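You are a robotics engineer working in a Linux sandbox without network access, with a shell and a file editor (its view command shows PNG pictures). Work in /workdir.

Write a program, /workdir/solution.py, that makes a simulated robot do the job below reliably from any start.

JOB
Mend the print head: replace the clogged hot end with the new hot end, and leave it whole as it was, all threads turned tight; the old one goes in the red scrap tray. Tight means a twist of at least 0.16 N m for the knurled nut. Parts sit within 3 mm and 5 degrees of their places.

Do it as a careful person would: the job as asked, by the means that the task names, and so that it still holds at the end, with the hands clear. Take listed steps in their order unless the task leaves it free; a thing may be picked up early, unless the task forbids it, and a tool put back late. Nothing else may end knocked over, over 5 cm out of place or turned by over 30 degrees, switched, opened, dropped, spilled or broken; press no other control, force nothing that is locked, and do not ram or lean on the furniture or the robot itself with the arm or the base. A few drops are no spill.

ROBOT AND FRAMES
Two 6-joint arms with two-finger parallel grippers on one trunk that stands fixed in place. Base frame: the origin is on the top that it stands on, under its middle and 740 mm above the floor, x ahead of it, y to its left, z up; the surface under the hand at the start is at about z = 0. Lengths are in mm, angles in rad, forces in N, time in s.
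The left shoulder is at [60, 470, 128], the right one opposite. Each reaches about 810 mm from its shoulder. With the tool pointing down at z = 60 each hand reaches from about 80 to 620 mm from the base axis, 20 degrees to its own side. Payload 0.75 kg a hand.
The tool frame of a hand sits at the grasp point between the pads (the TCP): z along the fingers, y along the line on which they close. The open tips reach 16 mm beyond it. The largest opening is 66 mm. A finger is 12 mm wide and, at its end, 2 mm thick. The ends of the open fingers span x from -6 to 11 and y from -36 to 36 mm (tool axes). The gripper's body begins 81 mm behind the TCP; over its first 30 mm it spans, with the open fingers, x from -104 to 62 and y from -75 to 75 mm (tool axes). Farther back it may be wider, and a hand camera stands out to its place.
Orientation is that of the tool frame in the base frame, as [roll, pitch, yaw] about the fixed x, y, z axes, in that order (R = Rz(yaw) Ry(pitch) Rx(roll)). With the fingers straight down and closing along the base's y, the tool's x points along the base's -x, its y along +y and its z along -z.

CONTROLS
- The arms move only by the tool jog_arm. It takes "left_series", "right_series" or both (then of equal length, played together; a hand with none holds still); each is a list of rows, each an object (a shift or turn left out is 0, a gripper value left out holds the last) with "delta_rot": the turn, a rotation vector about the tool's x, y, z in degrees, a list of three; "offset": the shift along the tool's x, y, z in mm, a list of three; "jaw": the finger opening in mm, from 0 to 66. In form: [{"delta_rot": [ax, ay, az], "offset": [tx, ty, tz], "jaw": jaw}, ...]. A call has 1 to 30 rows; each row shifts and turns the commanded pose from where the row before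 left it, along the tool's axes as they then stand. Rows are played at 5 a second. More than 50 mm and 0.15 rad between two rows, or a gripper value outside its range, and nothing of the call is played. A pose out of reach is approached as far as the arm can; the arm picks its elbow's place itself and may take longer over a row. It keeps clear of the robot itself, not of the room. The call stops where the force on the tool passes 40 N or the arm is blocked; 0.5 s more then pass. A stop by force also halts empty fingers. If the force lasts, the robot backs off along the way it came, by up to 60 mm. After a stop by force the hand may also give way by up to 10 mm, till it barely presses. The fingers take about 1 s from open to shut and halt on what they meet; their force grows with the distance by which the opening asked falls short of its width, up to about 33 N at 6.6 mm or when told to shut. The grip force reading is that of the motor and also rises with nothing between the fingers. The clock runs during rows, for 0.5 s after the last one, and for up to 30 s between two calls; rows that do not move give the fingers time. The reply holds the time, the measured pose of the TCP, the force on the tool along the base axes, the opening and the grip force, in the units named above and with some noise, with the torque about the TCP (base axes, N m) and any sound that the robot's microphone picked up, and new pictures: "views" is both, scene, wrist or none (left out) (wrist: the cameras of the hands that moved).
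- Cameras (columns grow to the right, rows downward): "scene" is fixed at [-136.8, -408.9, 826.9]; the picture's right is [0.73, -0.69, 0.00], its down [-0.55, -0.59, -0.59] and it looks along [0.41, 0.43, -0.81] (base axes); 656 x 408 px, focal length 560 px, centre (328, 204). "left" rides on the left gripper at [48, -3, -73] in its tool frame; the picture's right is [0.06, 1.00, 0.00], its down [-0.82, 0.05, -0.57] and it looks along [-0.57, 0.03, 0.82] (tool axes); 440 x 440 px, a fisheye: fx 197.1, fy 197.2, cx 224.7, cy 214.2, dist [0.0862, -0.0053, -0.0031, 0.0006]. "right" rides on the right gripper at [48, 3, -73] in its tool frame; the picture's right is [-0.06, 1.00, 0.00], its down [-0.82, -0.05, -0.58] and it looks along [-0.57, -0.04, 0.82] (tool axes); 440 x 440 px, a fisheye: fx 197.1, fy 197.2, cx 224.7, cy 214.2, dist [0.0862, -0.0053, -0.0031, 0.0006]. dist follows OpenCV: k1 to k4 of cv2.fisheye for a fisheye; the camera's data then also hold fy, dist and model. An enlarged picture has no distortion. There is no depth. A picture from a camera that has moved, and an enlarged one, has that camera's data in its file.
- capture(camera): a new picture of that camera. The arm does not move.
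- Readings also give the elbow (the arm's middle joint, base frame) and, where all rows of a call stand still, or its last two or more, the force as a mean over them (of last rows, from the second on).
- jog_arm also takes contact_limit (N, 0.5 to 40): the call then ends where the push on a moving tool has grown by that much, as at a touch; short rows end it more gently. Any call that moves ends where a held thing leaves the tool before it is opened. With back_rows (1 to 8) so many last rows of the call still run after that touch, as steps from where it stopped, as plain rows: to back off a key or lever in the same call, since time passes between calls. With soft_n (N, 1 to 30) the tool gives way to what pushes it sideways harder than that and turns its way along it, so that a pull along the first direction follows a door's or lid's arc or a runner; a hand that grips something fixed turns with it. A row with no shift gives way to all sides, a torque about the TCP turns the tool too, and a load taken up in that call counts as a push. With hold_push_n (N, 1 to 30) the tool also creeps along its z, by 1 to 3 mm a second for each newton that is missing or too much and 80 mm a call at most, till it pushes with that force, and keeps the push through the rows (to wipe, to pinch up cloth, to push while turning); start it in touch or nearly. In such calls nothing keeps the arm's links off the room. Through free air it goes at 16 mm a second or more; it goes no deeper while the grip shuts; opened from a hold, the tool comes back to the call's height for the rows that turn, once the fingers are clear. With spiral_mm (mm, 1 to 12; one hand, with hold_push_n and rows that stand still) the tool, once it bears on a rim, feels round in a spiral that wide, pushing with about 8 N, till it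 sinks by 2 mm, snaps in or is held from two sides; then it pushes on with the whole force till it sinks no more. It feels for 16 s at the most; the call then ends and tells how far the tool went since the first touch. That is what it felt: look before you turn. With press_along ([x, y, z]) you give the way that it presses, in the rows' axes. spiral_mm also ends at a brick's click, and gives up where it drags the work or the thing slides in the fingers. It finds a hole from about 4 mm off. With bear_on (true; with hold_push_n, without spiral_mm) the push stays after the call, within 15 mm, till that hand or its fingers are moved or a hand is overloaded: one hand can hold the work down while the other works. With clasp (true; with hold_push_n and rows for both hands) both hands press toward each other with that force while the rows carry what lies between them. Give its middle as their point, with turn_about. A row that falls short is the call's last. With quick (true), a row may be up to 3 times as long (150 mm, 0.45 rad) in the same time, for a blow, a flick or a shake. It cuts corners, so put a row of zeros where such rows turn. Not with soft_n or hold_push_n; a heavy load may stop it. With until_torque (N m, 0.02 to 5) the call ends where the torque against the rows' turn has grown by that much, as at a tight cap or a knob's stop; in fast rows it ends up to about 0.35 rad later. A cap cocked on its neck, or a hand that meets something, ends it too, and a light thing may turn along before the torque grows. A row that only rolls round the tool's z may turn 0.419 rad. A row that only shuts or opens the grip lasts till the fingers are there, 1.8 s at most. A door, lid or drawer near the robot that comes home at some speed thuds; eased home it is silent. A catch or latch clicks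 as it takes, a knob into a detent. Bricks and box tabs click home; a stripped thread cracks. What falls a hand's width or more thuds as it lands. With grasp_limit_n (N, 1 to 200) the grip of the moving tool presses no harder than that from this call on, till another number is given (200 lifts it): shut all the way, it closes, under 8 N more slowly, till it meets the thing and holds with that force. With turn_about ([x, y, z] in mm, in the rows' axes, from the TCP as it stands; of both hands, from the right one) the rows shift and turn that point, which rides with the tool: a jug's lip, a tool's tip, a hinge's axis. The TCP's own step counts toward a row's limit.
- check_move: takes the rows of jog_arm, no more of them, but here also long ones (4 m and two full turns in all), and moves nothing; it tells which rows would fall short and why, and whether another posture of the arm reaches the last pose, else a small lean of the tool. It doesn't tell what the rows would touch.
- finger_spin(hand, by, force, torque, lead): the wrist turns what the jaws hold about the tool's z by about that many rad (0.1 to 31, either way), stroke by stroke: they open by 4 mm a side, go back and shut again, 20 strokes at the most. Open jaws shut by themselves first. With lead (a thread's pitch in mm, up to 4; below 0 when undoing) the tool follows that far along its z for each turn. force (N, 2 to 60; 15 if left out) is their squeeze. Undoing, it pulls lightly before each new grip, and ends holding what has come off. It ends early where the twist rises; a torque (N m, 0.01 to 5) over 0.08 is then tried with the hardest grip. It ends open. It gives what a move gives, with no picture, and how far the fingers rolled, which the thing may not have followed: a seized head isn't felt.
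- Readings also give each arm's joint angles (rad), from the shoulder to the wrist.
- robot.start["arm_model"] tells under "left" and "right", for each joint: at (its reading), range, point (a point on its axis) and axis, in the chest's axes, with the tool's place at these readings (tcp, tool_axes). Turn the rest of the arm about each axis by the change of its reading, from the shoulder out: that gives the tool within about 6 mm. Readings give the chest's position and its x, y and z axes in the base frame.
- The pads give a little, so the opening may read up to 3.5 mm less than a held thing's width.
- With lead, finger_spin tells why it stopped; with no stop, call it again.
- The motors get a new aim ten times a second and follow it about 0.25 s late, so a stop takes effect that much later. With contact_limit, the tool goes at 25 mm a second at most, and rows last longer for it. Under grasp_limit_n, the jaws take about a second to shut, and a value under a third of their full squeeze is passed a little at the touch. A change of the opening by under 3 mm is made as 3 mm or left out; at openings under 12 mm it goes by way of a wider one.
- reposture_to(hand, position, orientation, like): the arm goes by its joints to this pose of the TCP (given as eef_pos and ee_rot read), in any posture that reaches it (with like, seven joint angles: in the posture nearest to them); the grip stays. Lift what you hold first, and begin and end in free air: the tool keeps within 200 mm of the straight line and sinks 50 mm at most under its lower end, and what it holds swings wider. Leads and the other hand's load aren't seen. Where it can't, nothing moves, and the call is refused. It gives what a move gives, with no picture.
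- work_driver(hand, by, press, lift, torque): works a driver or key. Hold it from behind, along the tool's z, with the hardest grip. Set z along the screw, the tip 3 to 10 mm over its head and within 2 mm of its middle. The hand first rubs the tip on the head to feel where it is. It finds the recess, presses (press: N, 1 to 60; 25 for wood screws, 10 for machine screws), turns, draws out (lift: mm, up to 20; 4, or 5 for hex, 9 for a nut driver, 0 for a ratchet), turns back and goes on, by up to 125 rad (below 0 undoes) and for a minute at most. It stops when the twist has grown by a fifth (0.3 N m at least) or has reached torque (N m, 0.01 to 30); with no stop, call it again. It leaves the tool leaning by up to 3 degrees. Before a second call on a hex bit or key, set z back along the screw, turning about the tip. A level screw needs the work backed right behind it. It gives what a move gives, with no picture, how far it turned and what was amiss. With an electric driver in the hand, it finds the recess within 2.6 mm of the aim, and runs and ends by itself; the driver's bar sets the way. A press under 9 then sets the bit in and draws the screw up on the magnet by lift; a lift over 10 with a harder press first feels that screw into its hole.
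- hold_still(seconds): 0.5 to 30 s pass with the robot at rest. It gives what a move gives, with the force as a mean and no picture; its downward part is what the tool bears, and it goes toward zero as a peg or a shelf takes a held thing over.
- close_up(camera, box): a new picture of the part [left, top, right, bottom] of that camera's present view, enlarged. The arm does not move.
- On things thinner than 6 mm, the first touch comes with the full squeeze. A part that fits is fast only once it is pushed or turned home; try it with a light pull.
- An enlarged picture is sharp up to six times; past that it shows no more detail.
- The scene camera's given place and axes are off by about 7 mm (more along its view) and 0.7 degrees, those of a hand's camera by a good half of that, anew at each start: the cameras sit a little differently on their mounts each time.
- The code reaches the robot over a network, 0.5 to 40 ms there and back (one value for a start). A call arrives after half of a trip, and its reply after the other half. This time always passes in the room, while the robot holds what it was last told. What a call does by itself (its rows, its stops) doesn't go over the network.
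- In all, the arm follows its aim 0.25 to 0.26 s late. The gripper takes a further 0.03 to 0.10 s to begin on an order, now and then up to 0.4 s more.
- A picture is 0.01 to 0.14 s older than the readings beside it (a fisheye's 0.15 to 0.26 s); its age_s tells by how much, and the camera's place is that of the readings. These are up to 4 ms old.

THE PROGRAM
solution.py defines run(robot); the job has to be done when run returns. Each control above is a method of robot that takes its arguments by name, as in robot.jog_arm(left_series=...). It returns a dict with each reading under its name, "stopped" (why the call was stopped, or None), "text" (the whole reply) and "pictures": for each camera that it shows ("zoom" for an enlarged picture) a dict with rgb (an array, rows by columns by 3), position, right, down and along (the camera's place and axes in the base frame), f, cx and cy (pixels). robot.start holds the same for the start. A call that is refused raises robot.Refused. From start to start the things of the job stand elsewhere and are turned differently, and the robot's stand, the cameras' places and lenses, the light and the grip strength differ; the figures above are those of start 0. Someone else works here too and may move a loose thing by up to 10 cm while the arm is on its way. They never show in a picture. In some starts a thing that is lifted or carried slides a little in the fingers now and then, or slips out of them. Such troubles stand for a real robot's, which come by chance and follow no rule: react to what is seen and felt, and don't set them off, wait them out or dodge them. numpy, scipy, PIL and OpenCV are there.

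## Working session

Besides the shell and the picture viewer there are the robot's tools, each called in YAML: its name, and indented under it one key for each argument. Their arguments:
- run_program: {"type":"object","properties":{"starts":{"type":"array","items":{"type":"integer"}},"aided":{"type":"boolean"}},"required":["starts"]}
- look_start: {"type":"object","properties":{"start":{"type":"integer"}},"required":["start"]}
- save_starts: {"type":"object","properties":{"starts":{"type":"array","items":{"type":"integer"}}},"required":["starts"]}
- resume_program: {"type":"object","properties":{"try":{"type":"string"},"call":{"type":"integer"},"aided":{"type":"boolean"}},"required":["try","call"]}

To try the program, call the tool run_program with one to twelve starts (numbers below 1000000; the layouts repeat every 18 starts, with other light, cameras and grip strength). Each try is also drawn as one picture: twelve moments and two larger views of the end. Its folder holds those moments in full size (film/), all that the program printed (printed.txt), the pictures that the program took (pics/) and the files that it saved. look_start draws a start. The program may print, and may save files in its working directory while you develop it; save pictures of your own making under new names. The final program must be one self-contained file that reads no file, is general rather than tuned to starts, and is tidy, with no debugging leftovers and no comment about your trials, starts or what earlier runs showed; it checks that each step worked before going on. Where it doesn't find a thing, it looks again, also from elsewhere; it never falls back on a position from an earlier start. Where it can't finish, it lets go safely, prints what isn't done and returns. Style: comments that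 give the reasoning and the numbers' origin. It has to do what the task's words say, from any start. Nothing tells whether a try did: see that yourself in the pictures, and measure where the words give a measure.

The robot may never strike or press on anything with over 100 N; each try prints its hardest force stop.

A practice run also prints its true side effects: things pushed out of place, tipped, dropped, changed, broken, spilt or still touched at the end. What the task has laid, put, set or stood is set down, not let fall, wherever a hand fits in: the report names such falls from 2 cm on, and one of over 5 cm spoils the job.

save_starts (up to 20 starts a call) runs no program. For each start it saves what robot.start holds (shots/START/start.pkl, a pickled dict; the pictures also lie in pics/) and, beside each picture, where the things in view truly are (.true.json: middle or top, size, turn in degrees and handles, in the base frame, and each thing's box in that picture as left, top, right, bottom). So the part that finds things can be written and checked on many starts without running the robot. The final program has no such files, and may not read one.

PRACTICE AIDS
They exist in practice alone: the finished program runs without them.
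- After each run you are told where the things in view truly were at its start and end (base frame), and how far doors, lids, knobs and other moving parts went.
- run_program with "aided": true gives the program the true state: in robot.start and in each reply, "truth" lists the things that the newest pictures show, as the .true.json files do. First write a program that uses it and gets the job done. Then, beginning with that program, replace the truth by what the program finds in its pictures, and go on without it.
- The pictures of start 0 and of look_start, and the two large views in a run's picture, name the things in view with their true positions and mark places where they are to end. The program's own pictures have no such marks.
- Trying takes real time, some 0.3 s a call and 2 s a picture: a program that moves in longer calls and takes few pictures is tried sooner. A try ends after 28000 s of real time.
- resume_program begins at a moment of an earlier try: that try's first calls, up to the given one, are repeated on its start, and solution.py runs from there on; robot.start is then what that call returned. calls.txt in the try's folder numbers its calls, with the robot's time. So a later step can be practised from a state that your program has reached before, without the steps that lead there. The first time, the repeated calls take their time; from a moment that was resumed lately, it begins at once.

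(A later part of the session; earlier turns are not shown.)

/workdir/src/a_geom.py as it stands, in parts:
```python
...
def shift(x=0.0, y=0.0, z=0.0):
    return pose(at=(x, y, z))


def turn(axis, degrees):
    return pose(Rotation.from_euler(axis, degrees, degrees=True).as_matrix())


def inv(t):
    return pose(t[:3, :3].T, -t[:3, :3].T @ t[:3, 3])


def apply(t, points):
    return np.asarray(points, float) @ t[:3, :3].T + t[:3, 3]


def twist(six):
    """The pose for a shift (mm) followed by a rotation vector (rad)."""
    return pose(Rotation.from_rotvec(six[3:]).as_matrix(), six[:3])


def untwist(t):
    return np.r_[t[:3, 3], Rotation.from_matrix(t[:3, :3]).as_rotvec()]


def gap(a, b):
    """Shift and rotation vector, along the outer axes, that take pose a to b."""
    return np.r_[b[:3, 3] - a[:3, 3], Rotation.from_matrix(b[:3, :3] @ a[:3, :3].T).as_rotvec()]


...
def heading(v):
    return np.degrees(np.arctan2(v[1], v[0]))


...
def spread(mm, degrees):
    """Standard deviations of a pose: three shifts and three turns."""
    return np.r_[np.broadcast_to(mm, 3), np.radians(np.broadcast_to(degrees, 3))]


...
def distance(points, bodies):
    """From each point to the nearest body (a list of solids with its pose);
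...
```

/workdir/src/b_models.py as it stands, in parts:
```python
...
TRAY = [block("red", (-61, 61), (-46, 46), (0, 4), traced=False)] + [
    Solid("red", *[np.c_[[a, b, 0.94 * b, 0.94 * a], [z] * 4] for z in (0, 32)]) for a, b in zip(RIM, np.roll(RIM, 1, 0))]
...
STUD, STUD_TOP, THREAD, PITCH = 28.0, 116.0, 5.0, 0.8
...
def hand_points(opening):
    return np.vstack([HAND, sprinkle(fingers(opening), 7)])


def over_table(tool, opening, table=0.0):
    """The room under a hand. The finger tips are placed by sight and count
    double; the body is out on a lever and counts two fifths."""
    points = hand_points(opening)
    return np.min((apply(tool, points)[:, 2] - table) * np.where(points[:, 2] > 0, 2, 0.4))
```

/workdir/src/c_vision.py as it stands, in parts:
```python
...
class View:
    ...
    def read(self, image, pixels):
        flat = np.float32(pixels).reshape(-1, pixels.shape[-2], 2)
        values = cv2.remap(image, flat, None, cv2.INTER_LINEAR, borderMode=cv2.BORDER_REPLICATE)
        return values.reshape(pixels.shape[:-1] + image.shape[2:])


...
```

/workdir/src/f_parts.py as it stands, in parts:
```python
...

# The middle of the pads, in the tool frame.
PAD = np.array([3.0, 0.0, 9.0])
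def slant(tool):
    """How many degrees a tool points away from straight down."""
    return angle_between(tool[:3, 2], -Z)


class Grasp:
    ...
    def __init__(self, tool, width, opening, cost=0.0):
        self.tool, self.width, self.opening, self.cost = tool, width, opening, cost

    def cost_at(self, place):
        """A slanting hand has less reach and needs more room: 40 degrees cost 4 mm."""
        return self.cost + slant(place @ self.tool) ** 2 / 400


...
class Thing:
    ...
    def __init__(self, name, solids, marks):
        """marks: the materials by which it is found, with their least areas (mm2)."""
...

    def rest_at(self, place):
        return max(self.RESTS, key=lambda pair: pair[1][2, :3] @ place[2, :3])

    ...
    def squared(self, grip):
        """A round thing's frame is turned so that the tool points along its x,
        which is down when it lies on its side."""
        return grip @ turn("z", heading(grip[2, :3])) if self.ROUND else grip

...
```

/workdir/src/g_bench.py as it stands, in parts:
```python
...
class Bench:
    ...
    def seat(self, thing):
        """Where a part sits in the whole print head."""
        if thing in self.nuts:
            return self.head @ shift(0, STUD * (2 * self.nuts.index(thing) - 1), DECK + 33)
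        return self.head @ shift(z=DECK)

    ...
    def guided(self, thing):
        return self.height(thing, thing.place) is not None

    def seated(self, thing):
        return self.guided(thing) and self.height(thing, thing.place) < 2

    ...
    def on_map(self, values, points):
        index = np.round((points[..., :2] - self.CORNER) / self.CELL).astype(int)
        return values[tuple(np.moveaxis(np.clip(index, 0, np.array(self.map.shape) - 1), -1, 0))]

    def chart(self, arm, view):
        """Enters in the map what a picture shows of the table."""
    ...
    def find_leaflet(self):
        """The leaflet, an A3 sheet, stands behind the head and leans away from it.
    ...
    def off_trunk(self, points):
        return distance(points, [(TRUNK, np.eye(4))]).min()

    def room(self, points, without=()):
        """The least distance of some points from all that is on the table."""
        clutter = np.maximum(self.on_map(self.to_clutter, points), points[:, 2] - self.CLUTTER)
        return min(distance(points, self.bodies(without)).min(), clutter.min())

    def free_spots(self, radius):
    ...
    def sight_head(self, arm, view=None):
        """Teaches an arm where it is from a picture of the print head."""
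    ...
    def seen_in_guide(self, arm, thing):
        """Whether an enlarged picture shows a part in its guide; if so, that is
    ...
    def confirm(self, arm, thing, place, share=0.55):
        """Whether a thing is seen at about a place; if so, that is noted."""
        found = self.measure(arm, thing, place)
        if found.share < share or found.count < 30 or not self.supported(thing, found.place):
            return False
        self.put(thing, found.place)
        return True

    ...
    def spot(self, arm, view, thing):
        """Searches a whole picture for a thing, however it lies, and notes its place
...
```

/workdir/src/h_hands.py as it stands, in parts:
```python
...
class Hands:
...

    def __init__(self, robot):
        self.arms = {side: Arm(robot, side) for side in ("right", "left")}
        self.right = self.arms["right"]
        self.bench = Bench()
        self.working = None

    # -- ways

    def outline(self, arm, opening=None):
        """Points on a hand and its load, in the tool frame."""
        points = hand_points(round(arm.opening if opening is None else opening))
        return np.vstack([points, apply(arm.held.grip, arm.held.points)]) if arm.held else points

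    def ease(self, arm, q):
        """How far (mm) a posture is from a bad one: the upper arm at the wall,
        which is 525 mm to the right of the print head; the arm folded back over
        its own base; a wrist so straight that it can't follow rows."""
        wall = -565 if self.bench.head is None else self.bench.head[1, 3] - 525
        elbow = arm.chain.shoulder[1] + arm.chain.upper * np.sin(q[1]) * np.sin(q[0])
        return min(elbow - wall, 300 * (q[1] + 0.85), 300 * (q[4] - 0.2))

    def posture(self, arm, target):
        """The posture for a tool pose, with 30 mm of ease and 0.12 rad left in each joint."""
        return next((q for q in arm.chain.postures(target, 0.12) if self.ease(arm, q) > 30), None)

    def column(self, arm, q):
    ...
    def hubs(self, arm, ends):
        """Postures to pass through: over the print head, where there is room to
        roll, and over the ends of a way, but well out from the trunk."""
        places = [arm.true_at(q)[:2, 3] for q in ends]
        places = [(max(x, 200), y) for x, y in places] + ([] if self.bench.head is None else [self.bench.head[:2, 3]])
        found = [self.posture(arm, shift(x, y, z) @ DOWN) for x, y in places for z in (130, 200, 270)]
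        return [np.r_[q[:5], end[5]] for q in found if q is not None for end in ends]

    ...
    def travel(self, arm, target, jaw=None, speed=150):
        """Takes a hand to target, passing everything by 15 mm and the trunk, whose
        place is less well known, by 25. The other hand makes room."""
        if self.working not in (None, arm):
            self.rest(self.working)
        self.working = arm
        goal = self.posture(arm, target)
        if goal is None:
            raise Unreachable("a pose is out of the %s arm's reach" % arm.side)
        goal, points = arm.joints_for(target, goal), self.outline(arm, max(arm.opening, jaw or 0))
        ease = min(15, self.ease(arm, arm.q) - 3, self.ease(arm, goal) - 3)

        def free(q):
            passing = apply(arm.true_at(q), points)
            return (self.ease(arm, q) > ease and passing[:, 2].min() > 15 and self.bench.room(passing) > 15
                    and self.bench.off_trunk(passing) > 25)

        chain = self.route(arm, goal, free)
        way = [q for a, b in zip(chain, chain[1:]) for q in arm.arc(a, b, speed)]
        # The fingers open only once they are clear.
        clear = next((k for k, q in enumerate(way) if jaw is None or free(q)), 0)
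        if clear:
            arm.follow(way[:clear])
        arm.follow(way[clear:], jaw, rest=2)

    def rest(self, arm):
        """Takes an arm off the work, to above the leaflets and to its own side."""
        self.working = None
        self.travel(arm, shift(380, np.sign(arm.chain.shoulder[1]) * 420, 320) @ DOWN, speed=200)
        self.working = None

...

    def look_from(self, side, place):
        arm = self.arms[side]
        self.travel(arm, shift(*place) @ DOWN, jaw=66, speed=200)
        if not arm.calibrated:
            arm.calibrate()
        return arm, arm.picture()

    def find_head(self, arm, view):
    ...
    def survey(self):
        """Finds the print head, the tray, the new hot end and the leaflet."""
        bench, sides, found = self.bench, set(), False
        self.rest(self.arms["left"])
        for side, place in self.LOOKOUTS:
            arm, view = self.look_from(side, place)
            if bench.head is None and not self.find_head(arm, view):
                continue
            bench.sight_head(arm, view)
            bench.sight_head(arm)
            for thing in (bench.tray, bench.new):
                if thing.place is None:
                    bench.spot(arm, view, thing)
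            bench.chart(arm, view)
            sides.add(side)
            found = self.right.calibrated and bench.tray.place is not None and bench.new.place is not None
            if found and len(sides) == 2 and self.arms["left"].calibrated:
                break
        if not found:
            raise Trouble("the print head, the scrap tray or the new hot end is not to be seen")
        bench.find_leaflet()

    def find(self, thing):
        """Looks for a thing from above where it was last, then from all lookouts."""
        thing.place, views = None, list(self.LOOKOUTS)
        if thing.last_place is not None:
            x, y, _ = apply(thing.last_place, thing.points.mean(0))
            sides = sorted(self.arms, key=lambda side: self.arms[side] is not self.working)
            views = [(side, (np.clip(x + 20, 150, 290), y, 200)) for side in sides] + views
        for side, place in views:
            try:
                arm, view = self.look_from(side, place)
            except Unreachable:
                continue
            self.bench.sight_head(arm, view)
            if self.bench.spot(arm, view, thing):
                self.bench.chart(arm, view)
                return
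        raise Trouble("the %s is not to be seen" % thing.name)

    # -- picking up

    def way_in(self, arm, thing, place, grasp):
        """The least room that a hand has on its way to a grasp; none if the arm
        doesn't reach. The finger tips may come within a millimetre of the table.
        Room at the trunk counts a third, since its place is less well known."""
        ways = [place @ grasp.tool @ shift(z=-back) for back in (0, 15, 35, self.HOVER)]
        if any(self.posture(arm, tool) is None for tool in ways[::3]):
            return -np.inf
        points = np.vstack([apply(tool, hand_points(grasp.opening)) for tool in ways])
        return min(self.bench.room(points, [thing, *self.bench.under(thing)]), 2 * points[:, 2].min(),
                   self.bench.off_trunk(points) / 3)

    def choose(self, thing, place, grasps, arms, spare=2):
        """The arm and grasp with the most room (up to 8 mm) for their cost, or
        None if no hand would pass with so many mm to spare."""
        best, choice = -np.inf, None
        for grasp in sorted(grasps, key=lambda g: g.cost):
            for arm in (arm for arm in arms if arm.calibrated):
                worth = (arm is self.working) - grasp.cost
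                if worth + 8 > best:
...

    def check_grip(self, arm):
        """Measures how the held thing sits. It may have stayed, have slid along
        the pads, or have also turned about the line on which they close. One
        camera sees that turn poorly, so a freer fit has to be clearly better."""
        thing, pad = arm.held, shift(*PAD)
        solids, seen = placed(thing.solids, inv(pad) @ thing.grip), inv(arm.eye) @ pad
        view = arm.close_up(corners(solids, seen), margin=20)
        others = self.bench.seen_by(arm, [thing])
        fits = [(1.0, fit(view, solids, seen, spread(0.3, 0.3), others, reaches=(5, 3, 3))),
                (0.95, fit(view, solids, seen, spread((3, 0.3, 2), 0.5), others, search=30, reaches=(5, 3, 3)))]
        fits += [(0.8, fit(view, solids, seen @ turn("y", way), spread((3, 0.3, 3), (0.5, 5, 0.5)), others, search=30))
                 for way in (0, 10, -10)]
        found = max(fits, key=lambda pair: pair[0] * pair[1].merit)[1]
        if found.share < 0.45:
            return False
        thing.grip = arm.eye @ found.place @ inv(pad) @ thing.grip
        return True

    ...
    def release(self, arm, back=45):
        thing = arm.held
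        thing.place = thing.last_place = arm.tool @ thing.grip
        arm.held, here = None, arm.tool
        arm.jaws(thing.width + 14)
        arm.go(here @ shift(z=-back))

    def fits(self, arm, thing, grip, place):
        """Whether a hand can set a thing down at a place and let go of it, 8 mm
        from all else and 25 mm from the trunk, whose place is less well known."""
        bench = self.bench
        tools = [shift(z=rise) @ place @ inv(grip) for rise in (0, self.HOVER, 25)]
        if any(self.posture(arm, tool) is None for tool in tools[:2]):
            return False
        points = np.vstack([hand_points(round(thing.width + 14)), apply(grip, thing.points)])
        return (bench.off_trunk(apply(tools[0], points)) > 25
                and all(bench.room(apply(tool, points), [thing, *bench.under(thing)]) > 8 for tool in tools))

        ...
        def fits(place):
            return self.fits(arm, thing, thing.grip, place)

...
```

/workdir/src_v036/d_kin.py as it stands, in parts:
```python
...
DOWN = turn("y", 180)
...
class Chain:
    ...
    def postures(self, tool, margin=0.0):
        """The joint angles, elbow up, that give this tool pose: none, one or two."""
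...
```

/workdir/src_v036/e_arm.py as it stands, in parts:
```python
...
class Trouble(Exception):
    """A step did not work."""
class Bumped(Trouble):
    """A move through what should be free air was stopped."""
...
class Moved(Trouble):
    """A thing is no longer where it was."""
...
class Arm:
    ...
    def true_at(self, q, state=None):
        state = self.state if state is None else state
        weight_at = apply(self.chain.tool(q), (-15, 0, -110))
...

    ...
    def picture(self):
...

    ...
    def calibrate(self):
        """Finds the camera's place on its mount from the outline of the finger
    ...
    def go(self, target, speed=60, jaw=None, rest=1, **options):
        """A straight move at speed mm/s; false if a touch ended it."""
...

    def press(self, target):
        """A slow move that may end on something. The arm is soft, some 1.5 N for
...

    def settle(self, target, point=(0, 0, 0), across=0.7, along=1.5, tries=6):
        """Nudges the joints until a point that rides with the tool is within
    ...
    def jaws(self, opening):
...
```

```bash
cd /workdir && cat src/i_job.py; cat devlib.py; cat mk.sh full.py e37.py
```

```text
# ---------------------------------------------------------------------------
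# The job, in the order of the leaflet.
# ---------------------------------------------------------------------------

# A nut is held on the roll axis, with the finger tips 1 mm over the lower edge of
# its knurl: they then pass over the tube coupler on the extruder.
NUT_GRASPS = [Grasp(shift(z=21.5) @ turn("z", way) @ DOWN, 24, 38) for way in range(0, 360, 30)]
# The extruder is too long for the jaws; across motor and wheel it is balanced.
EXTRUDER_GRASPS = [Grasp(shift(7, 0, 34) @ turn("z", way) @ DOWN @ shift(-3.5), 55.5, 66) for way in (90, -90)]


def neck_grasp(way, opening, cost=0.0):
    """From the side, 16 degrees toward the nozzle and with the camera on that
    side: the hand is then nearly upright over a lying hot end, and its camera
    clears the table when the hot end stands in the carriage."""
    return Grasp(shift(z=12.3) @ turn("z", way) @ turn("y", 106) @ shift(*-PAD), 15.5, opening, cost)


NECK_GRASPS = [neck_grasp(way, opening, abs(way) / 10 + (34 - opening) / 4)
               for way in (0, 15, -15) for opening in (34, 25)]
# Round the middle of the fins, their lower end or the sock; tilted across and
# along the hot end as far as it takes to keep the hand off its neighbours.
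FIN_GRASPS = [Grasp(shift(z=along) @ turn("z", way) @ turn("y", 90 + lean) @ turn("z", flip) @ shift(*-PAD) @ shift(z=-back),
                    width, width + play, cost + (abs(way) + abs(lean)) / 10 + (16 - play) / 4)
              for along, width, back, cost in ((-14, 21.5, 0, 0), (-23, 21.5, 0, 1), (-43, 14.5, 1.5, 4))
              for way in (0, 12, -12, 24, -24) for lean in (0, 8, -8, 16, -16, 24, -24, 32, -32)
              for flip in (0, 180) for play in (16, 9)]


def laid(spot, azimuth):
    """A hot end lying with its middle over a spot, on the rim of its flange."""
    return spot @ turn("z", azimuth) @ shift(21, 0, 13.9) @ turn("y", 84)


class Job(Hands):
    # Strokes run between these angles of the last joint, whose range is 175.
    SWING = 150
    LEAD = PITCH * 2 * SWING / 360
    # Where to try a part that didn't go in: as measured anew, then to all sides.
    TRIES = [shift(x, y) for x, y in ((0, 0), (0, 0), (1.2, 0), (-1.2, 0), (0, 1.2), (0, -1.2))]
    TIGHT = 0.16

    def holder(self, thing):
        return next((arm for arm in self.arms.values() if arm.held is thing), None)

    def locate(self, thing):
        if thing.place is None and not self.holder(thing):
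            self.find(thing)

    def inspect(self, thing):
        """Looks from above, up to three times, whether a part is right down in its seat."""
        bench, arm, seat = self.bench, self.right, self.bench.seat(thing)
        for way in (0, 40, -40):
            self.travel(arm, self.roll_pose(bench.head @ shift(z=190), way), jaw=66)
            if bench.sight_head(arm):
                found = bench.measure(arm, thing, seat, spread((0.5, 0.5, 4), 0.3))
                if found.share > 0.6 and np.linalg.norm(gap(seat, found.place)[:3]) < 2.5:
                    thing.place = thing.last_place = seat
                    return
        thing.place = None
        raise Trouble("the %s doesn't sit in its place" % thing.name)

    # -- turning a nut

    def roll_pose(self, place, degrees):
        """The tool pointing down at a place, with its last joint at an angle."""
        return shift(*place[:3, 3]) @ turn("z", heading(place[:2, 3] - self.right.chain.shoulder[:2]) - degrees) @ DOWN

    def grip_nut(self, nut, degrees, ahead=0.5):
        """Lets go of a nut on its stud, rolls the hand to an angle and grips anew,
        with the nut some way ahead of the roll axis, toward the pads' middle."""
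        arm = self.right
        grasp = Grasp(inv(nut.place) @ self.roll_pose(nut.place @ shift(z=22), degrees) @ shift(-ahead), 24, 36)
        if np.linalg.norm(gap(arm.tool, nut.place @ grasp.tool)[:3]) < 10:
            arm.jaws(grasp.opening)
            arm.roll(degrees)
            log('   drift', (arm.tool @ inv(grasp.tool))[:3, 3] - nut.place[:3, 3])
            arm.settle(nut.place @ grasp.tool, (0, 0, 10), 1.2, 1.5, tries=4)
        elif not self.approach(arm, nut, grasp):
            raise Trouble("the fingers don't get round a nut")
        arm.relax()
        if abs(arm.jaws(0) - grasp.width) > 2.5:
            nut.place, nut.last_place = None, nut.place
            raise Trouble("a nut is not between the fingers")
        return grasp

    def stuck(self, arm, pull):
        """Whether what the fingers hold stays down while the aim rises by pull mm.
        Friction takes up some 5 mm of that, or 9 after a push; the rest pulls with
        under 10 N, half of what makes the fingers slip."""
        aim, height = arm.aim, arm.tool[2, 3]
        arm.play([shift(z=pull) @ aim], rest=3)
        log('   rise %.1f F %.1f' % (arm.tool[2, 3] - height, arm.force[2]))
        if arm.tool[2, 3] - height > 2.5:
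            return False
        arm.play([aim])
        return True

    def twist_now(self):
        """The reading of the right hand's twist, in the sense of tightening."""
        return -self.right.torque @ self.right.tool[:3, 2]

    def unscrew(self, nut):
        """Strokes until the nut comes up; twice as many as its thread should take at most."""
        arm, top = self.right, self.bench.seat(nut)[2, 3] + THREAD
        for _ in range(16):
            grasp = self.grip_nut(nut, self.SWING)
            arm.roll(-self.SWING)
            if not self.stuck(arm, 10):
                nut.place = arm.tool @ inv(grasp.tool)
                self.take(arm, nut, grasp)
                arm.go(shift(z=15) @ arm.tool, speed=40)
                return
            nut.place = shift(z=min(self.LEAD, top - nut.place[2, 3])) @ nut.place
        raise Trouble("a nut doesn't come off")

    def start_nut(self, nut):
        """Presses a nut on its stud, gives it a stroke and tries it with a pull.
        The stud's cone draws in a nut that is up to 2 mm off; one that is farther
        off would roll down beside it."""
        arm = self.holder(nut) or self.pick(nut, NUT_GRASPS, [self.right])
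        stud = self.bench.seat(nut)

        def on_stud(seat):
            log('   off stud', (inv(seat) @ arm.tool @ nut.grip)[:3, 3])
            return np.hypot(*(inv(seat) @ arm.tool @ nut.grip)[:2, 3]) < 2

        for miss in self.TRIES:
            way = heading((self.roll_pose(stud, -self.SWING) @ nut.grip)[:3, 0])
            seat = shift(*(stud @ miss)[:3, 3]) @ turn("z", way)
            self.line_up(arm, seat, 24, THREAD + 4, (0, 0, 0))
            arm.press(self.hold_over(arm, seat, THREAD - 3.5))
            if not on_stud(seat):
                continue
            cocked = arm.roll(self.SWING, until_torque=0.12)
            if cocked:
                arm.roll(-self.SWING - 15)
            elif on_stud(seat) and self.stuck(arm, 15):
                nut.place, arm.held = stud @ shift(z=THREAD - self.LEAD), None
                return
        raise Trouble("a nut doesn't take its thread")

    def run_down(self, nut):
        """Strokes until the nut bears: near the end of its thread, or twice in a row."""
        arm, bottom, bore = self.right, self.bench.seat(nut)[2, 3], False
        for _ in range(16):
            self.grip_nut(nut, -self.SWING)
            arm.roll(-self.SWING + 2, rest=0)
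            bears = arm.roll(self.SWING, until_torque=0.12)
            done = (np.degrees(arm.q[5]) + self.SWING) / 360 * PITCH
            nut.place = shift(z=-min(done, nut.place[2, 3] - bottom)) @ nut.place
            log('   stroke', bears, 'left %.2f twist %.3f' % (nut.place[2, 3] - bottom, self.twist_now()))
            if bears and (bore or nut.place[2, 3] < bottom + 1.5):
                return
            bore = bears
        raise Trouble("a nut doesn't come down on the extruder")

    def tighten(self, nut):
        """Pulls of 30 degrees with the hardest grip. The fingers slip at about
        0.25 N m, like a clutch, and a longer slip would walk them off the nut.
        The twist is what the wrist reads beyond its own friction."""
        arm, twists = self.right, []

        def pull():
            readings = []
            for angle in range(-10, 16, 5):
                arm.roll(angle, rest=2)
                readings.append(self.twist_now())
            log('   pull', np.array(readings), arm.opening)
            return np.array(readings)

        arm.jaws(35)
        arm.roll(-15)
        friction = np.median(pull())
        for _ in range(5):
            self.grip_nut(nut, -15, ahead=2)
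            twists.append(np.median(pull()[-3:]) - friction)
            if len(twists) > 1 and min(twists[-2:]) > 1.2 * self.TIGHT:
                break
        arm.jaws(35)
        arm.go(shift(z=30) @ arm.tool)
        if max(twists) < self.TIGHT:
            raise Trouble("a nut took only %.2f N m" % max(twists))
        print("nut tightened to %.2f N m" % max(twists))

    # -- putting a part into its seat

    def hold_over(self, arm, place, height):
        """The tool pose that holds the part at a height over a place."""
        return place @ shift(z=height) @ inv(arm.held.grip)

    def line_up(self, arm, seat, high, low, point):
        """Measures head and grip with the part well over its seat, then brings
        it down and sets the point of it that enters first over its hole."""
        self.travel(arm, self.hold_over(arm, seat, high), speed=120)
        if not (self.bench.sight_head(arm) and self.check_grip(arm)):
            raise Trouble("the %s is not to be made out over its seat" % arm.held.name)
        point = apply(arm.held.grip, point)
        arm.settle(self.hold_over(arm, seat, high), point, 1.2, 2.5, tries=3)
        arm.go(self.hold_over(arm, seat, low + 1), rest=3, contact_limit=18)
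        self.bench.sight_head(arm)
        arm.settle(self.hold_over(arm, seat, low), point)

    def sink(self, arm, seat, low):
        """Lets the part down in five stages and returns the height that it has got
        to. One that stays behind is moved round in a circle under the arm's push."""
        def height():
            return (arm.tool @ arm.held.grip)[2, 3] - seat[2, 3]

        for stage in np.linspace(low, -3, 6)[1:]:
            arm.press(self.hold_over(arm, seat, stage))
            log('   sink %.1f: %.1f' % (stage, height()), arm.force)
            if height() > stage + 4.5:
                circle = [shift(3 * np.cos(a), 3 * np.sin(a)) @ arm.aim for a in np.linspace(0, 2 * np.pi, 13)]
                arm.play(circle + [arm.aim], rest=3)
                if height() > stage + 4.5:
                    break
        return height()

    def insert(self, arm, seat, high, low, point):
        """A part that is held 5 degrees askew binds part way in, and would bind
        worse if pulled; from 15 mm down it is let go, and its guide sets it straight."""
        thing = arm.held
        for miss in self.TRIES:
            self.line_up(arm, seat @ miss, high, low, point)
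            height = self.sink(arm, seat @ miss, low)
            if height < 15:
                if height > 1.5:
                    arm.press(self.hold_over(arm, seat @ miss, height))
                self.release(arm, self.HOVER)
                thing.place = self.bench.seat(thing)
                return
        raise Trouble("the %s doesn't go into its seat" % thing.name)

    # -- the steps; each can be taken up again from wherever it broke off

    def parking(self, thing, now):
        """Free places for a part that is now at some pose, turned as little as may be."""
        ways = sorted(range(-150, 181, 30), key=abs)
        if isinstance(thing, HotEnd):
            return (laid(spot, heading(now[:3, 2]) + way) for spot in self.bench.free_spots(30) for way in ways)
        radius = np.abs(thing.points[:, :2]).max()
        return (spot @ turn("z", heading(now[:3, 0]) + way) for spot in self.bench.free_spots(radius) for way in ways)

    def park(self, arm):
        thing = arm.held
        self.lay(arm, lambda: self.parking(thing, arm.tool @ thing.grip))

    def take_off_nut(self, nut):
        bench, extruder, grasp = self.bench, self.bench.extruder, EXTRUDER_GRASPS[0]
        self.locate(nut)
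        if bench.seated(nut):
            self.unscrew(nut)
        if self.holder(nut):
            # The best place for the extruder, which needs far more room, is kept free.
            extruder.width, bench.kept = grasp.width, []
            places = (p for p in self.parking(extruder, bench.head) if self.fits(self.right, extruder, inv(grasp.tool), p))
            bench.kept = [([rod("grey", 56, (0, 40))], place) for place in itertools.islice(places, 1)]
            self.park(self.right)
        bench.kept = []

    def take_off_extruder(self):
        extruder = self.bench.extruder
        self.locate(extruder)
        if self.bench.seated(extruder):
            self.pick(extruder, EXTRUDER_GRASPS, [self.right], lift=STUD_TOP - DECK + 12)
        if self.holder(extruder):
            self.park(self.right)

    def in_tray(self):
        bench = self.bench
        if bench.old.place is None:
            return False
        inside = apply(inv(bench.tray.place) @ bench.old.place, bench.old.points)
        return bool(np.all(np.abs(inside[:, :2]) < (66, 51)) and inside[:, 2].min() < 12)

    def scrap_old(self):
        bench, old = self.bench, self.bench.old
        self.locate(bench.tray)
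        self.locate(old)
        if bench.seated(old):
            self.pick(old, [neck_grasp(90, 30)], [self.right], lift=70)
            old.grip = old.grip @ turn("z", 90)
        elif not self.holder(old) and not self.in_tray():
            self.pick(old, FIN_GRASPS, self.arms.values())
        if self.holder(old):
            self.lay(self.holder(old), lambda: (laid(bench.tray.place @ shift(z=4), way) for way in (0, 180, 30, -30, 150, -150)))
        if not self.in_tray():
            raise Trouble("the clogged hot end is not in the tray")

    def handy_places(self, arm, grip, now):
        """Where an arm could lay the new hot end so that a hand gets at its neck."""
        new = self.bench.new
        return (place for place in itertools.islice(self.parking(new, now), 0, None, 5)
                if self.fits(arm, new, grip, place) and self.choose(new, place, NECK_GRASPS[:1], self.arms.values(), 7))

    def fetch(self):
        """Takes the new hot end by its fins, which needs less room, and lays it
        down again where a hand gets at its neck."""
        new = self.bench.new

        def has_place(arm):
            choice = self.choose(new, new.place, FIN_GRASPS, [arm])
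            if choice:
                new.width = choice[1].width
                return next(self.handy_places(arm, inv(choice[1].tool), new.place), None) is not None

        arm = self.holder(new) or self.pick(new, FIN_GRASPS, list(filter(has_place, self.arms.values())) or self.arms.values())
        self.lay(arm, lambda: self.handy_places(arm, new.grip, arm.tool @ new.grip))

    def fit_hot_end(self):
        bench, new = self.bench, self.bench.new
        self.locate(new)
        if not bench.seated(new):
            if self.holder(new) or not self.choose(new, new.place, NECK_GRASPS, self.arms.values()):
                self.fetch()
            arm = self.pick(new, NECK_GRASPS, self.arms.values())
            new.grip = new.grip @ turn("z", heading(inv(new.grip)[:3, 2]))
            self.check_grip(arm)
            # The hand comes from its own side, with that stud between its fingers.
            seat = bench.seat(new) @ turn("z", 90 if arm is self.right else -90)
            self.travel(arm, self.hold_over(arm, seat @ shift(-80), 42), speed=120)
            bench.sight_head(arm)
            self.check_grip(arm)
            # The nozzle meets the deck at a height of 59, the fins at 30.
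            self.insert(arm, seat, 75, 33, (0, 0, -30))
        self.inspect(new)

    def fit_extruder(self):
        extruder = self.bench.extruder
        self.locate(extruder)
        if not self.bench.seated(extruder):
            arm = self.holder(extruder) or self.pick(extruder, EXTRUDER_GRASPS, [self.right])
            # It meets the studs at a height of 40, the hot end's neck at 17.
            self.insert(arm, self.bench.seat(extruder), 56, 43, (0, 0, 0))
        self.inspect(extruder)

    def fit_nut(self, nut):
        self.locate(nut)
        if not self.bench.seated(nut):
            self.start_nut(nut)
        self.run_down(nut)
        self.tighten(nut)

    def check_all(self):
        bench = self.bench
        for thing in [bench.extruder] + bench.nuts:
            self.inspect(thing)

    def steps(self):
        first, second = self.bench.nuts
        return [("find the parts", self.survey),
                ("take off the first nut", lambda: self.take_off_nut(first)),
                ("take off the second nut", lambda: self.take_off_nut(second)),
                ("take off the extruder", self.take_off_extruder),
                ("put the clogged hot end in the tray", self.scrap_old),
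                ("fit the new hot end", self.fit_hot_end),
                ("put the extruder back", self.fit_extruder),
                ("screw on the first nut", lambda: self.fit_nut(first)),
                ("screw on the second nut", lambda: self.fit_nut(second)),
                ("check the print head", self.check_all)]

    def back_off(self):
        """Frees the working hand after trouble: a load is lifted, empty fingers
        open and draw back the way they came."""
        arm = self.working
        if arm is None or self.bench.room(apply(arm.tool, self.outline(arm))) > 15:
            return
        try:
            if arm.held:
                arm.go(shift(z=25) @ arm.tool, speed=40, contact_limit=18)
            else:
                arm.jaws(min(arm.opening + 12, 66))
                arm.go(arm.tool @ shift(z=-40), contact_limit=18)
        except Trouble as trouble:
            print("while backing off:", trouble)

    def attempt(self, step):
        for _ in range(4):
            try:
                step()
                return True
            except Trouble as trouble:
                print("trying again:", trouble)
                self.back_off()
        return False

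    def leave(self):
        """Sets down what a hand still holds and takes both off the work."""
        for arm in self.arms.values():
            self.attempt(lambda: arm.held and self.park(arm))
        self.attempt(lambda: self.working and self.rest(self.working))

    def work(self, first=0):
        steps = self.steps()
        for number, (_, step) in list(enumerate(steps))[first:]:
            if not self.attempt(step):
                print("not done: " + "; ".join(name for name, _ in steps[number:]))
                break
            checkpoint(self, 's%d' % (number + 1))
        else:
            print("the print head is mended")
        self.leave()

import pickle,io,time
np.set_printoptions(precision=2,suppress=True,linewidth=200)
def log(*a):
    with open('log.txt','a') as f: print(*a,file=f)
def deg6(v): return np.r_[v[:3],np.degrees(v[3:])]
def extra(r): return [l[:300] for l in r['text'].split('\n') if not l.startswith(('left','right','chest','time'))]
TRUTHS=[]
class Spy:
    def __init__(s,r): s.r=r; s.n=0; s.start=r.start; s.Refused=r.Refused; s.truth={}; s.t=0; s.eat(r.start)
    def eat(s,x):
        s.t=x.get('time',s.t)
        if x.get('truth'): s.last=x['truth']
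        for t in x.get('truth') or []:
            o=s.truth.get(t['name']); s.truth[t['name']]=t
            if o and t['name'] in ('new hot end','red scrap tray','print head leaflet') and o['centre'][2]<20+200*('leaf' in t['name']) and t['centre'][2]<20+200*('leaf' in t['name']) and np.abs(np.subtract(o['centre'],t['centre'])).max()>3: log('   MOVED',s.n,t['name'],o['centre'],o['yaw'],t['centre'],t['yaw'])
        if x.get('truth'): TRUTHS.append((s.n,x['truth']))
    def __getattr__(s,k):
        def f(**a):
            x=getattr(s.r,k)(**a); s.n+=1; s.eat(x)
            if x.get('stopped'): log('   STOP',s.n,x['stopped'][:300],x.get('right_force'),x.get('right_wrist_torque'))
            e=[l for l in extra(x) if l.startswith(('sound','heard','microphone'))]
            if e: log('   SOUND',s.n,e)
            return x
        return f
_print=print
def print(*a,**k):
    if 'file' in k: return _print(*a,**k)
    _print(*a); log('PRINT',SPY[0].n,*a)
SPY=[None]; VERB=[0]
class _P(pickle.Pickler):
    def persistent_id(s,o):
        if isinstance(o,Spy): return 'robot'
        if isinstance(o,type) and globals().get(o.__name__) is o and o.__module__==Arm.__module__: return o.__name__
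class _U(pickle.Unpickler):
    def persistent_load(s,n): return SPY[0] if n=='robot' else globals()[n]
def save(o,name):
    with open(name,'wb') as f: _P(f).dump(o)
def restore(path): return _U(open(path,'rb')).load()
def checkpoint(job,name):
    save((job,SPY[0].n),'ck_%s.pkl'%name); log('== %s call %d t %.0f'%(name,SPY[0].n,SPY[0].t))
FITS=[]
_fit=fit
def fit(view,solids,guess,doubt,others=(),search=0,reaches=(12,8,5,3,3),start=None):
    f=_fit(view,solids,guess,doubt,others,search,reaches,start)
    FITS.append((SPY[0].n if SPY[0] else 0,view,solids,guess,doubt,others,search,f.place.copy(),f.share,f.count)); return f
def dump():
    V={}
    for e in FITS: V.setdefault(id(e[1]),{k:v for k,v in e[1].__dict__.items() if k not in ('smooth','tones')})
    save(TRUTHS,'truths.pkl'); save([(e[0],V[id(e[1])])+e[2:] for e in FITS],'fits.pkl')
def trace(cls,name,fn):
    o=getattr(cls,name)
    def f(s,*a,**k):
        pre=fn(s,a,k,None,True); r=o(s,*a,**k); m=fn(s,a,k,(pre,r),False)
        if m: log('  %d'%SPY[0].n,m)
        return r
    setattr(cls,name,f)
def _sight(s,a,k,x,pre):
    if pre: return a[0].tool
    return 'sight %s %.2f n%d %s'%(x[1],FITS[-1][-2],FITS[-1][-1],deg6(gap(x[0],a[0].tool)).round(1))
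trace(Bench,'sight_head',_sight)
def _meas(s,a,k,x,pre):
    if not pre: return 'measure %s %.2f n%d %s'%(a[1].name,x[1].share,x[1].count,deg6(gap(a[2],x[1].place)).round(1))
trace(Bench,'measure',_meas)
def _grip(s,a,k,x,pre):
    if pre: return a[0].held.grip
    return 'grip %s n%d %s'%(' '.join('%.2f'%f[-2] for f in FITS[-5:]),FITS[-1][-1],deg6(gap(x[0],a[0].held.grip)).round(1))
trace(Hands,'check_grip',_grip)
def _go(s,a,k,x,pre):
    if not pre and np.linalg.norm(gap(a[0],s.tool)[:3])>7 and k.get('speed')!=25: return 'BIG miss %s F %s q %s way %s sag %s %s'%(deg6(gap(a[0],s.tool)).round(1),s.force,s.q,s.way,(s.sag*1e3).round(),extra(s.reply))
    if not pre and ('contact_limit' in k or VERB[0]): return 'touch-go %s miss %s F %s'%(x[1],deg6(gap(a[0],s.tool)).round(1),s.force)
trace(Arm,'go',_go)
def _settle(s,a,k,x,pre):
    if pre: return SPY[0].n
    if not x[1] or VERB[0]: return 'settle %s %d %s'%(x[1],SPY[0].n-x[0],(apply(s.tool,a[1])-apply(a[0],a[1])).round(1))
trace(Arm,'settle',_settle)
def _take(s,a,k,x,pre):
    if not pre: return 'take %s %s w%.1f cost %.1f at %s'%(a[0].side,a[1].name,a[0].opening,a[2].cost,a[1].last_place[:3,3].round())
trace(Hands,'take',_take)
def _rel(s,a,k,x,pre):
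    if pre: return a[0].held
    return 'release %s at %s'%(x[0].name,x[0].place[:3,3].round(1))
trace(Hands,'release',_rel)
JOB=[None]
def begin(path=None):
    if path is None: JOB[0]=Job(SPY[0])
    else: JOB[0],SPY[0].n=restore('/workdir/runs/'+path+'.pkl')
    return JOB[0]
def run(robot):
    SPY[0]=robot=Spy(robot)
    try: run2(robot)
    except Exception as e:
        import traceback; log(traceback.format_exc()[-900:]); print('CRASH',repr(e)); checkpoint(JOB[0],'crash')
    finally: dump()
# drop injection: DROP['thing']=rows after which the jaws open once
DROP={}
_play=Arm.play
def _dropping(s,aims,jaw=None,rest=0,**k):
    aims=list(aims); t=s.held
    if t is not None and t in DROP and 'until_torque' not in k:
        if DROP[t]<len(aims):
            n=DROP.pop(t)
            if n: _play(s,aims[:n],jaw)
            log('   INJECT',SPY[0].n,t.name,(s.tool@t.grip)[:3,3].round())
            _play(s,aims[n:n+2],min(66,t.width+7),2); _play(s,[s.aim],0,2); return False
        DROP[t]-=len(aims)
    return _play(s,aims,jaw,rest,**k)
Arm.play=_dropping
#!/bin/bash
cd /workdir; cat src/[a-z]_*.py devlib.py "$@" > solution.py; python3 -m py_compile solution.py; date
def run2(robot):
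    begin().work()
def run2(robot):
    j=begin(); b=j.bench; rng=np.random.default_rng(int(abs(robot.start['left_eef_pos'][0]*10))); S=[]
    def collect(t):
        views=[]; x,y,_=t.last_place[:3,3]
        for side,place in [(j.working.side,(np.clip(x+20,150,290),y,220))]+j.LOOKOUTS[:3]:
            try: arm,view=j.look_from(side,place)
            except Trouble as e: log(e); continue
            T=robot.last; b.sight_head(arm,view); off=b.head[:3,3]-H0
            zs=[]
            for q in T:
                if q['name']==t.name and 'centre' in q:
                    c=np.array(q['centre'])+off; r=max(q['size'])/2+12
                    P=apply(inv(arm.camera),c+r*np.vstack([np.eye(3),-np.eye(3)]))
                    z=arm.close_up(P,10); zs.append((q,c,{k:v for k,v in z.__dict__.items() if k not in ('smooth','tones')}))
            views.append((side,arm.camera,arm.in_the_way(),{k:v for k,v in view.__dict__.items() if k not in ('smooth','tones')},zs,T))
        import copy
        S.append((b.things.index(t),copy.deepcopy(b),views)); save(S,'drops.pkl')
        log('   LANDED',t.name,[(q['centre'],q['yaw'],q['tilt']) for q in [z[0] for v in views for z in v[4]][:2]])
    j.survey(); H0=np.r_[np.array(robot.truth['extruder']['centre'][:2])-[7,0],0]
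    for t,step,lo,hi in [(b.nuts[0],lambda:j.take_off_nut(b.nuts[0]),2,12),(b.nuts[1],lambda:j.take_off_nut(b.nuts[1]),1,9),(b.extruder,j.take_off_extruder,6,15),(b.old,j.scrap_old,8,17),(b.new,j.fit_hot_end,5,22)]:
        DROP[t]=int(rng.integers(lo,hi))
        try: step()
        except Dropped: j.back_off(); collect(t)
        except Trouble as e: log('TROUBLE',e); j.back_off()
```

```bash
cd /workdir && cat ed.py && python3 - <<'EOF'
import re
p='src/h_hands.py'; s=open(p).read()
head_old=s[s.index('# The middle of the pads'):s.index('    def __init__(self, robot):')]
s=s.replace(head_old,'''def first(candidates):
    return next(iter(candidates), None)


def looking(x, y, z, yaw=0):
    """The tool pointing down at a place, with its camera looking toward yaw."""
    return shift(x, y, z) @ turn("z", yaw) @ DOWN


class Hands:
    HOVER = 70.0
    # Tool poses from which a wrist camera overlooks the work, best first; the
    # last two look back toward the trunk.
    LOOKOUTS = [("right", looking(200, -150, 260)), ("left", looking(210, 150, 260)), ("right", looking(270, -20, 240)),
                ("left", looking(300, 110, 250)), ("right", looking(150, -20, 240)), ("right", looking(260, -250, 240)),
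                ("right", looking(170, -180, 240, 180)), ("left", looking(170, 180, 240, 180))]

''')
s=s.replace('''        self.working = None

    # -- ways
''','''        self.working = None
        # Arm and tool pose of the grasps that have come to nothing.
        self.failed = []

    def holder(self, thing):
        return first(arm for arm in self.arms.values() if arm.held is thing)

    # -- ways
''')
s=s.replace('''        return next((q for q in arm.chain.postures(target, 0.12) if self.ease(arm, q) > 30), None)
''','''        return first(q for q in arm.chain.postures(target, 0.12) if self.ease(arm, q) > 30)

    def roll_pose(self, place, degrees):
        """The right tool pointing down at a place, with its last joint at an angle."""
        return looking(*place[:3, 3], heading(place[:2, 3] - self.right.chain.shoulder[:2]) - degrees)

    def clear(self, points):
        """Whether some points pass everything by 15 mm and the trunk, whose place is
        less well known, by 25. A lost part may stand anywhere, even on the print head."""
        lost = any(t.place is None and t.last_place is not None and not self.holder(t) for t in self.bench.things)
        return (points[:, 2].min() > 15 + lost * STUD_TOP and self.bench.room(points) > 15
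                and self.bench.off_trunk(points) > 25)
''')
s=s.replace("found = [self.posture(arm, shift(x, y, z) @ DOWN) for","found = [self.posture(arm, looking(x, y, z)) for")
s=s.replace('''        """Takes a hand to target, passing everything by 15 mm and the trunk, whose
        place is less well known, by 25. The other hand makes room."""''','''        """Takes a hand to target; the other hand makes room."""''')
s=s.replace('''            passing = apply(arm.true_at(q), points)
            return (self.ease(arm, q) > ease and passing[:, 2].min() > 15 and self.bench.room(passing) > 15
                    and self.bench.off_trunk(passing) > 25)
''','''            return self.ease(arm, q) > ease and self.clear(apply(arm.true_at(q), points))
''')
s=s.replace("self.travel(arm, shift(380, np.sign(arm.chain.shoulder[1]) * 420, 320) @ DOWN, speed=200)","self.travel(arm, looking(380, np.sign(arm.chain.shoulder[1]) * 420, 320), speed=200)")
s=s.replace('''    def look_from(self, side, place):
        arm = self.arms[side]
        self.travel(arm, shift(*place) @ DOWN, jaw=66, speed=200)
        if not arm.calibrated:
            arm.calibrate()
        return arm, arm.picture()
''','''    def look_from(self, side, tool):
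        arm = self.arms[side]
        self.travel(arm, tool, jaw=None if arm.held else 66, speed=200)
        if not arm.calibrated:
            arm.calibrate()
        return arm, arm.picture()
''')
s=s.replace('''        for side, place in self.LOOKOUTS:
            arm, view = self.look_from(side, place)
''','''        for side, tool in self.LOOKOUTS:
            arm, view = self.look_from(side, tool)
''')
a=s.index('        bench.find_leaflet()'); b=s.index('    def check_grip(')
s=s[:a]+'''        bench.find_leaflet()
        bench.to_kit = bench.to_clutter

    def look_at_seat(self, thing):
        """Looks down on the print head, from up to three sides, until a part is
        seen right down in its seat; one that is higher up in its guide is noted too."""
        bench, arm, seen = self.bench, self.right, False
        for way in (0, 40, -40):
            self.travel(arm, self.roll_pose(bench.head @ shift(z=190), way), jaw=66)
            bench.sight_head(arm)
            seen |= bench.seen_in_guide(arm, thing)
            if seen and bench.seated(thing):
                break
        if not seen:
            thing.place = None

    def views_of(self, thing, place, height):
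        """Up to two lookouts at a height over a thing, from different sides."""
        x, y, z = apply(place, thing.middle)
        found = {}
        for arm in sorted(self.arms.values(), key=lambda arm: arm is not self.working):
            for back, yaw in itertools.product((0, 80), (0, 90, -90, 180)):
                tool = looking(x, y, min(z + height, 260), yaw) @ shift(back)
                if self.posture(arm, tool) is not None and self.clear(apply(tool, self.outline(arm, 66))):
                    found.setdefault(yaw, (arm.side, tool))
        return list(found.values())[:2]

    def search(self, thing, side, tool):
        try:
            arm, view = self.look_from(side, tool)
        except Unreachable:
            return False
        self.bench.sight_head(arm, view)
        if not self.bench.spot(arm, view, thing):
            return False
        self.bench.chart(arm, view)
        return True

    def locate(self, thing):
        """Finds a lost thing: in its guide if it was last over that, then from above
        where it was last, then from all lookouts. A look from close by has to bear
        it out, and tells better how it lies."""
        if thing.place is not None or self.holder(thing):
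            return
        if thing is not self.bench.tray and np.hypot(*gap(thing.last_place, self.bench.seat(thing))[:2]) < 30:
            self.look_at_seat(thing)
            if thing.place is not None:
                return
        for lookout in self.views_of(thing, thing.last_place, 210) + self.LOOKOUTS:
            if self.search(thing, *lookout):
                close = self.views_of(thing, thing.place, 100 + 1.5 * thing.radius)
                if not close or any(self.search(thing, *lookout) for lookout in close):
                    return
                thing.place = None
        raise Trouble("the %s is not to be seen" % thing.name)

    # -- picking up

    def way_in(self, arm, thing, place, grasp):
        """The least room that a hand has on its way to a grasp; none if the arm
        doesn't reach. Room at the trunk counts a third, since its place is less
        well known."""
        ways = [place @ grasp.tool @ shift(z=-back) for back in (0, 15, 35, self.HOVER)]
        low = over_table(ways[0], grasp.opening, thing.ground(place))
        if low < 0 or any(self.posture(arm, tool) is None for tool in ways[::3]):
            return -np.inf
        points = np.vstack([apply(tool, hand_points(grasp.opening)) for tool in ways])
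        return min(low, self.bench.room(points, [thing]), self.bench.off_trunk(points) / 3)

    def given_up(self, arm, tool):
        """Whether a grasp within 10 mm and 17 degrees of this one has failed twice."""
        return sum(other is arm and np.abs(gap(tried, tool) / spread(10, 17)).max() < 1 for other, tried in self.failed) > 1

    def choose(self, thing, place, grasps, arms, spare=2, count=None):
        """The arm and grasp with the most room (up to 8 mm) for their cost, among the
        count cheapest; None if no hand would pass with so many mm to spare."""
        most, choice = -np.inf, None
        for grasp in sorted((g for g in grasps if slant(place @ g.tool) < 80), key=lambda g: g.cost_at(place))[:count]:
            for arm in (arm for arm in arms if arm.calibrated):
                worth = (arm is self.working) - grasp.cost_at(place)
                if worth + 8 > most and not self.given_up(arm, place @ grasp.tool):
                    room = self.way_in(arm, thing, place, grasp)
                    if room > spare and worth + min(room, 8) > most:
                        most, choice = worth + min(room, 8), (arm, grasp)
        return choice

    def see_again(self, arm, thing, grasp):
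        """Whether a thing is still about where the open fingers are heading. One in
        its guide is placed by the print head."""
        bench, before = self.bench, thing.place
        if not (bench.sight_head(arm) if bench.guided(thing) else bench.confirm(arm, thing, before)):
            thing.place = None
            return False
        strayed = np.abs(apply(thing.place, thing.points) - apply(before, thing.points)).max()
        return strayed < 12 and (bench.guided(thing) or self.way_in(arm, thing, thing.place, grasp) > 0.5)

    def approach(self, arm, thing, grasp):
        """Brings the open fingers round a thing, looking at it twice on the way.
        False if it has moved or a finger touches something."""
        self.travel(arm, thing.place @ grasp.tool @ shift(z=-self.HOVER), jaw=grasp.opening)
        if not self.bench.guided(thing):
            self.bench.sight_head(arm, arm.picture())
        if not self.see_again(arm, thing, grasp):
            return False
        arm.go(thing.place @ grasp.tool @ shift(z=-22))
        if not self.see_again(arm, thing, grasp):
            return False
        target = thing.place @ grasp.tool
        arm.settle(target @ shift(z=-22), PAD, 1.2, 2.5, tries=4)
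        if not arm.go(target, contact_limit=18):
            arm.go(target @ shift(z=-30))
            return False
        arm.settle(target, PAD, 1.0, 1.0)
        return True

    def take(self, arm, thing, grasp):
        """Notes that the shut fingers hold a thing. They have centred it and
        turned it square to themselves; the rest is as it lay."""
        off = untwist(inv(arm.tool) @ thing.place @ grasp.tool) * [1, 0, 1, 0, 1, 0]
        thing.grip, thing.width = thing.squared(twist(off) @ inv(grasp.tool)), grasp.width
        thing.last_place, thing.place, arm.held = thing.place, None, thing

    def pick(self, thing, arm, grasp):
        """Grips a thing and lifts it clear; false if the fingers don't get it."""
        tried, height = [(arm, thing.place @ grasp.tool)], self.bench.height(thing, thing.place)
        try:
            there = self.approach(arm, thing, grasp)
        except Unreachable:
            self.failed += 2 * tried
            return False
        if there and abs(arm.jaws(0) - grasp.width) < 2.5:
            self.take(arm, thing, grasp)
            lift = 30 if height is None else thing.FREE - height + 12
            if not arm.go(shift(z=lift) @ arm.tool, speed=40, contact_limit=25):
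                raise Bumped("the %s is caught on something" % thing.name)
            return True
        if there:
            thing.place = None
            arm.jaws(grasp.opening)
            arm.go(arm.tool @ shift(z=-self.HOVER))
        self.failed += tried * (height is None)
        return False

'''+s[b:]
a=s.index('    def fits(self')
s=s[:a]+'''    def fits(self, arm, thing, place, grasp=None):
        """Whether a hand can set a thing down at a place, as it holds it or in some
        grasp, and draw back, all 8 mm from other things and 25 mm from the trunk."""
        grip, width = (thing.squared(inv(grasp.tool)), grasp.width) if grasp else (thing.grip, thing.width)
        tool, opening = place @ inv(grip), min(66, round(width + 14))
        ways = [tool @ shift(z=-45)] + [shift(z=rise) @ tool for rise in (self.HOVER, 0, 25)]
        if over_table(tool, opening, thing.ground(place)) < 1 or any(self.posture(arm, way) is None for way in ways[:3]):
            return False
        points = np.vstack([apply(way, hand_points(opening)) for way in ways] + [apply(way @ grip, thing.points) for way in ways[1:]])
        return self.bench.off_trunk(points) > 25 and self.bench.room(points, [thing]) > 8

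    def lay(self, arm, places, tray=None):
        """Sets the held thing down on the first of some places (a function that
        lists them anew from the map) that is still free when the hand gets there."""
        thing, bench = arm.held, self.bench
        for _ in range(5):
            place = planned = first(places())
            if place is None:
                break
            self.travel(arm, shift(z=self.HOVER) @ place @ inv(thing.grip), speed=120)
            view = arm.picture()
            if tray:
                within = inv(tray.place) @ place
                if not (bench.confirm(arm, tray, tray.place, 0.65) or bench.spot(arm, view, tray)):
                    tray.place = None
                    raise Moved("the scrap tray has gone")
                place = tray.place @ within
            bench.chart(arm, view)
            self.check_grip(arm)
            if np.linalg.norm(gap(planned, place)[:3]) > 15 or not self.fits(arm, thing, place):
                continue
            tool = place @ inv(thing.grip)
            arm.go(shift(z=10) @ tool)
            arm.settle(shift(z=10) @ tool, PAD, 2.0, 1.5, tries=3)
            # The arm is soft: it has touched down once it stays behind its aim.
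            for depth in (2, 5, 8, 11):
                arm.press(shift(z=-depth) @ tool)
                if arm.tool[2, 3] > tool[2, 3] - depth + 1.5:
                    break
            self.release(arm)
            if not bench.confirm(arm, thing, thing.place):
                thing.place = None
            return self.locate(thing)
        raise Trouble("there is no free place for the %s" % thing.name)
'''
open(p,'w').write(s)

p='src/f_parts.py'; s=open(p).read()
s=s.replace('''    def rest_at(self, place):''','''    def ground(self, place):
        """The height of the table or the tray's floor, as the thing's own place tells it."""
        lowest = apply(place, self.points)[:, 2].min()
        return lowest if lowest < 8 else 0.0

    def rest_at(self, place):''')
open(p,'w').write(s)

p='src/g_bench.py'; s=open(p).read()
s=s.replace('''        """The least distance of some points from all that is on the table."""
        clutter = np.maximum(self.on_map(self.to_clutter, points), points[:, 2] - self.CLUTTER)
        return min(distance(points, self.bodies(without)).min(), clutter.min())
''','''        """The least distance of some points from all that is on the table; the
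        tray's floor counts as table."""
        clutter = np.maximum(self.on_map(self.to_clutter, points), points[:, 2] - self.CLUTTER)
        bodies = [(solids[solids is TRAY:], place) for solids, place in self.bodies(without)]
        return min(distance(points, bodies).min(), clutter.min())
''')
open(p,'w').write(s)
EOF
```

```text
def sub(f,a,b,c=1):
    s=open(f).read(); assert a in s,(f,a); open(f,'w').write(s.replace(a,b,c))
def cut(f,a,b,new):
    """replace from marker a up to (not including) marker b (None = end)"""
    s=open(f).read(); i=s.index(a); k=len(s) if b is None else s.index(b,i+1); open(f,'w').write(s[:i]+new+s[k:])
```

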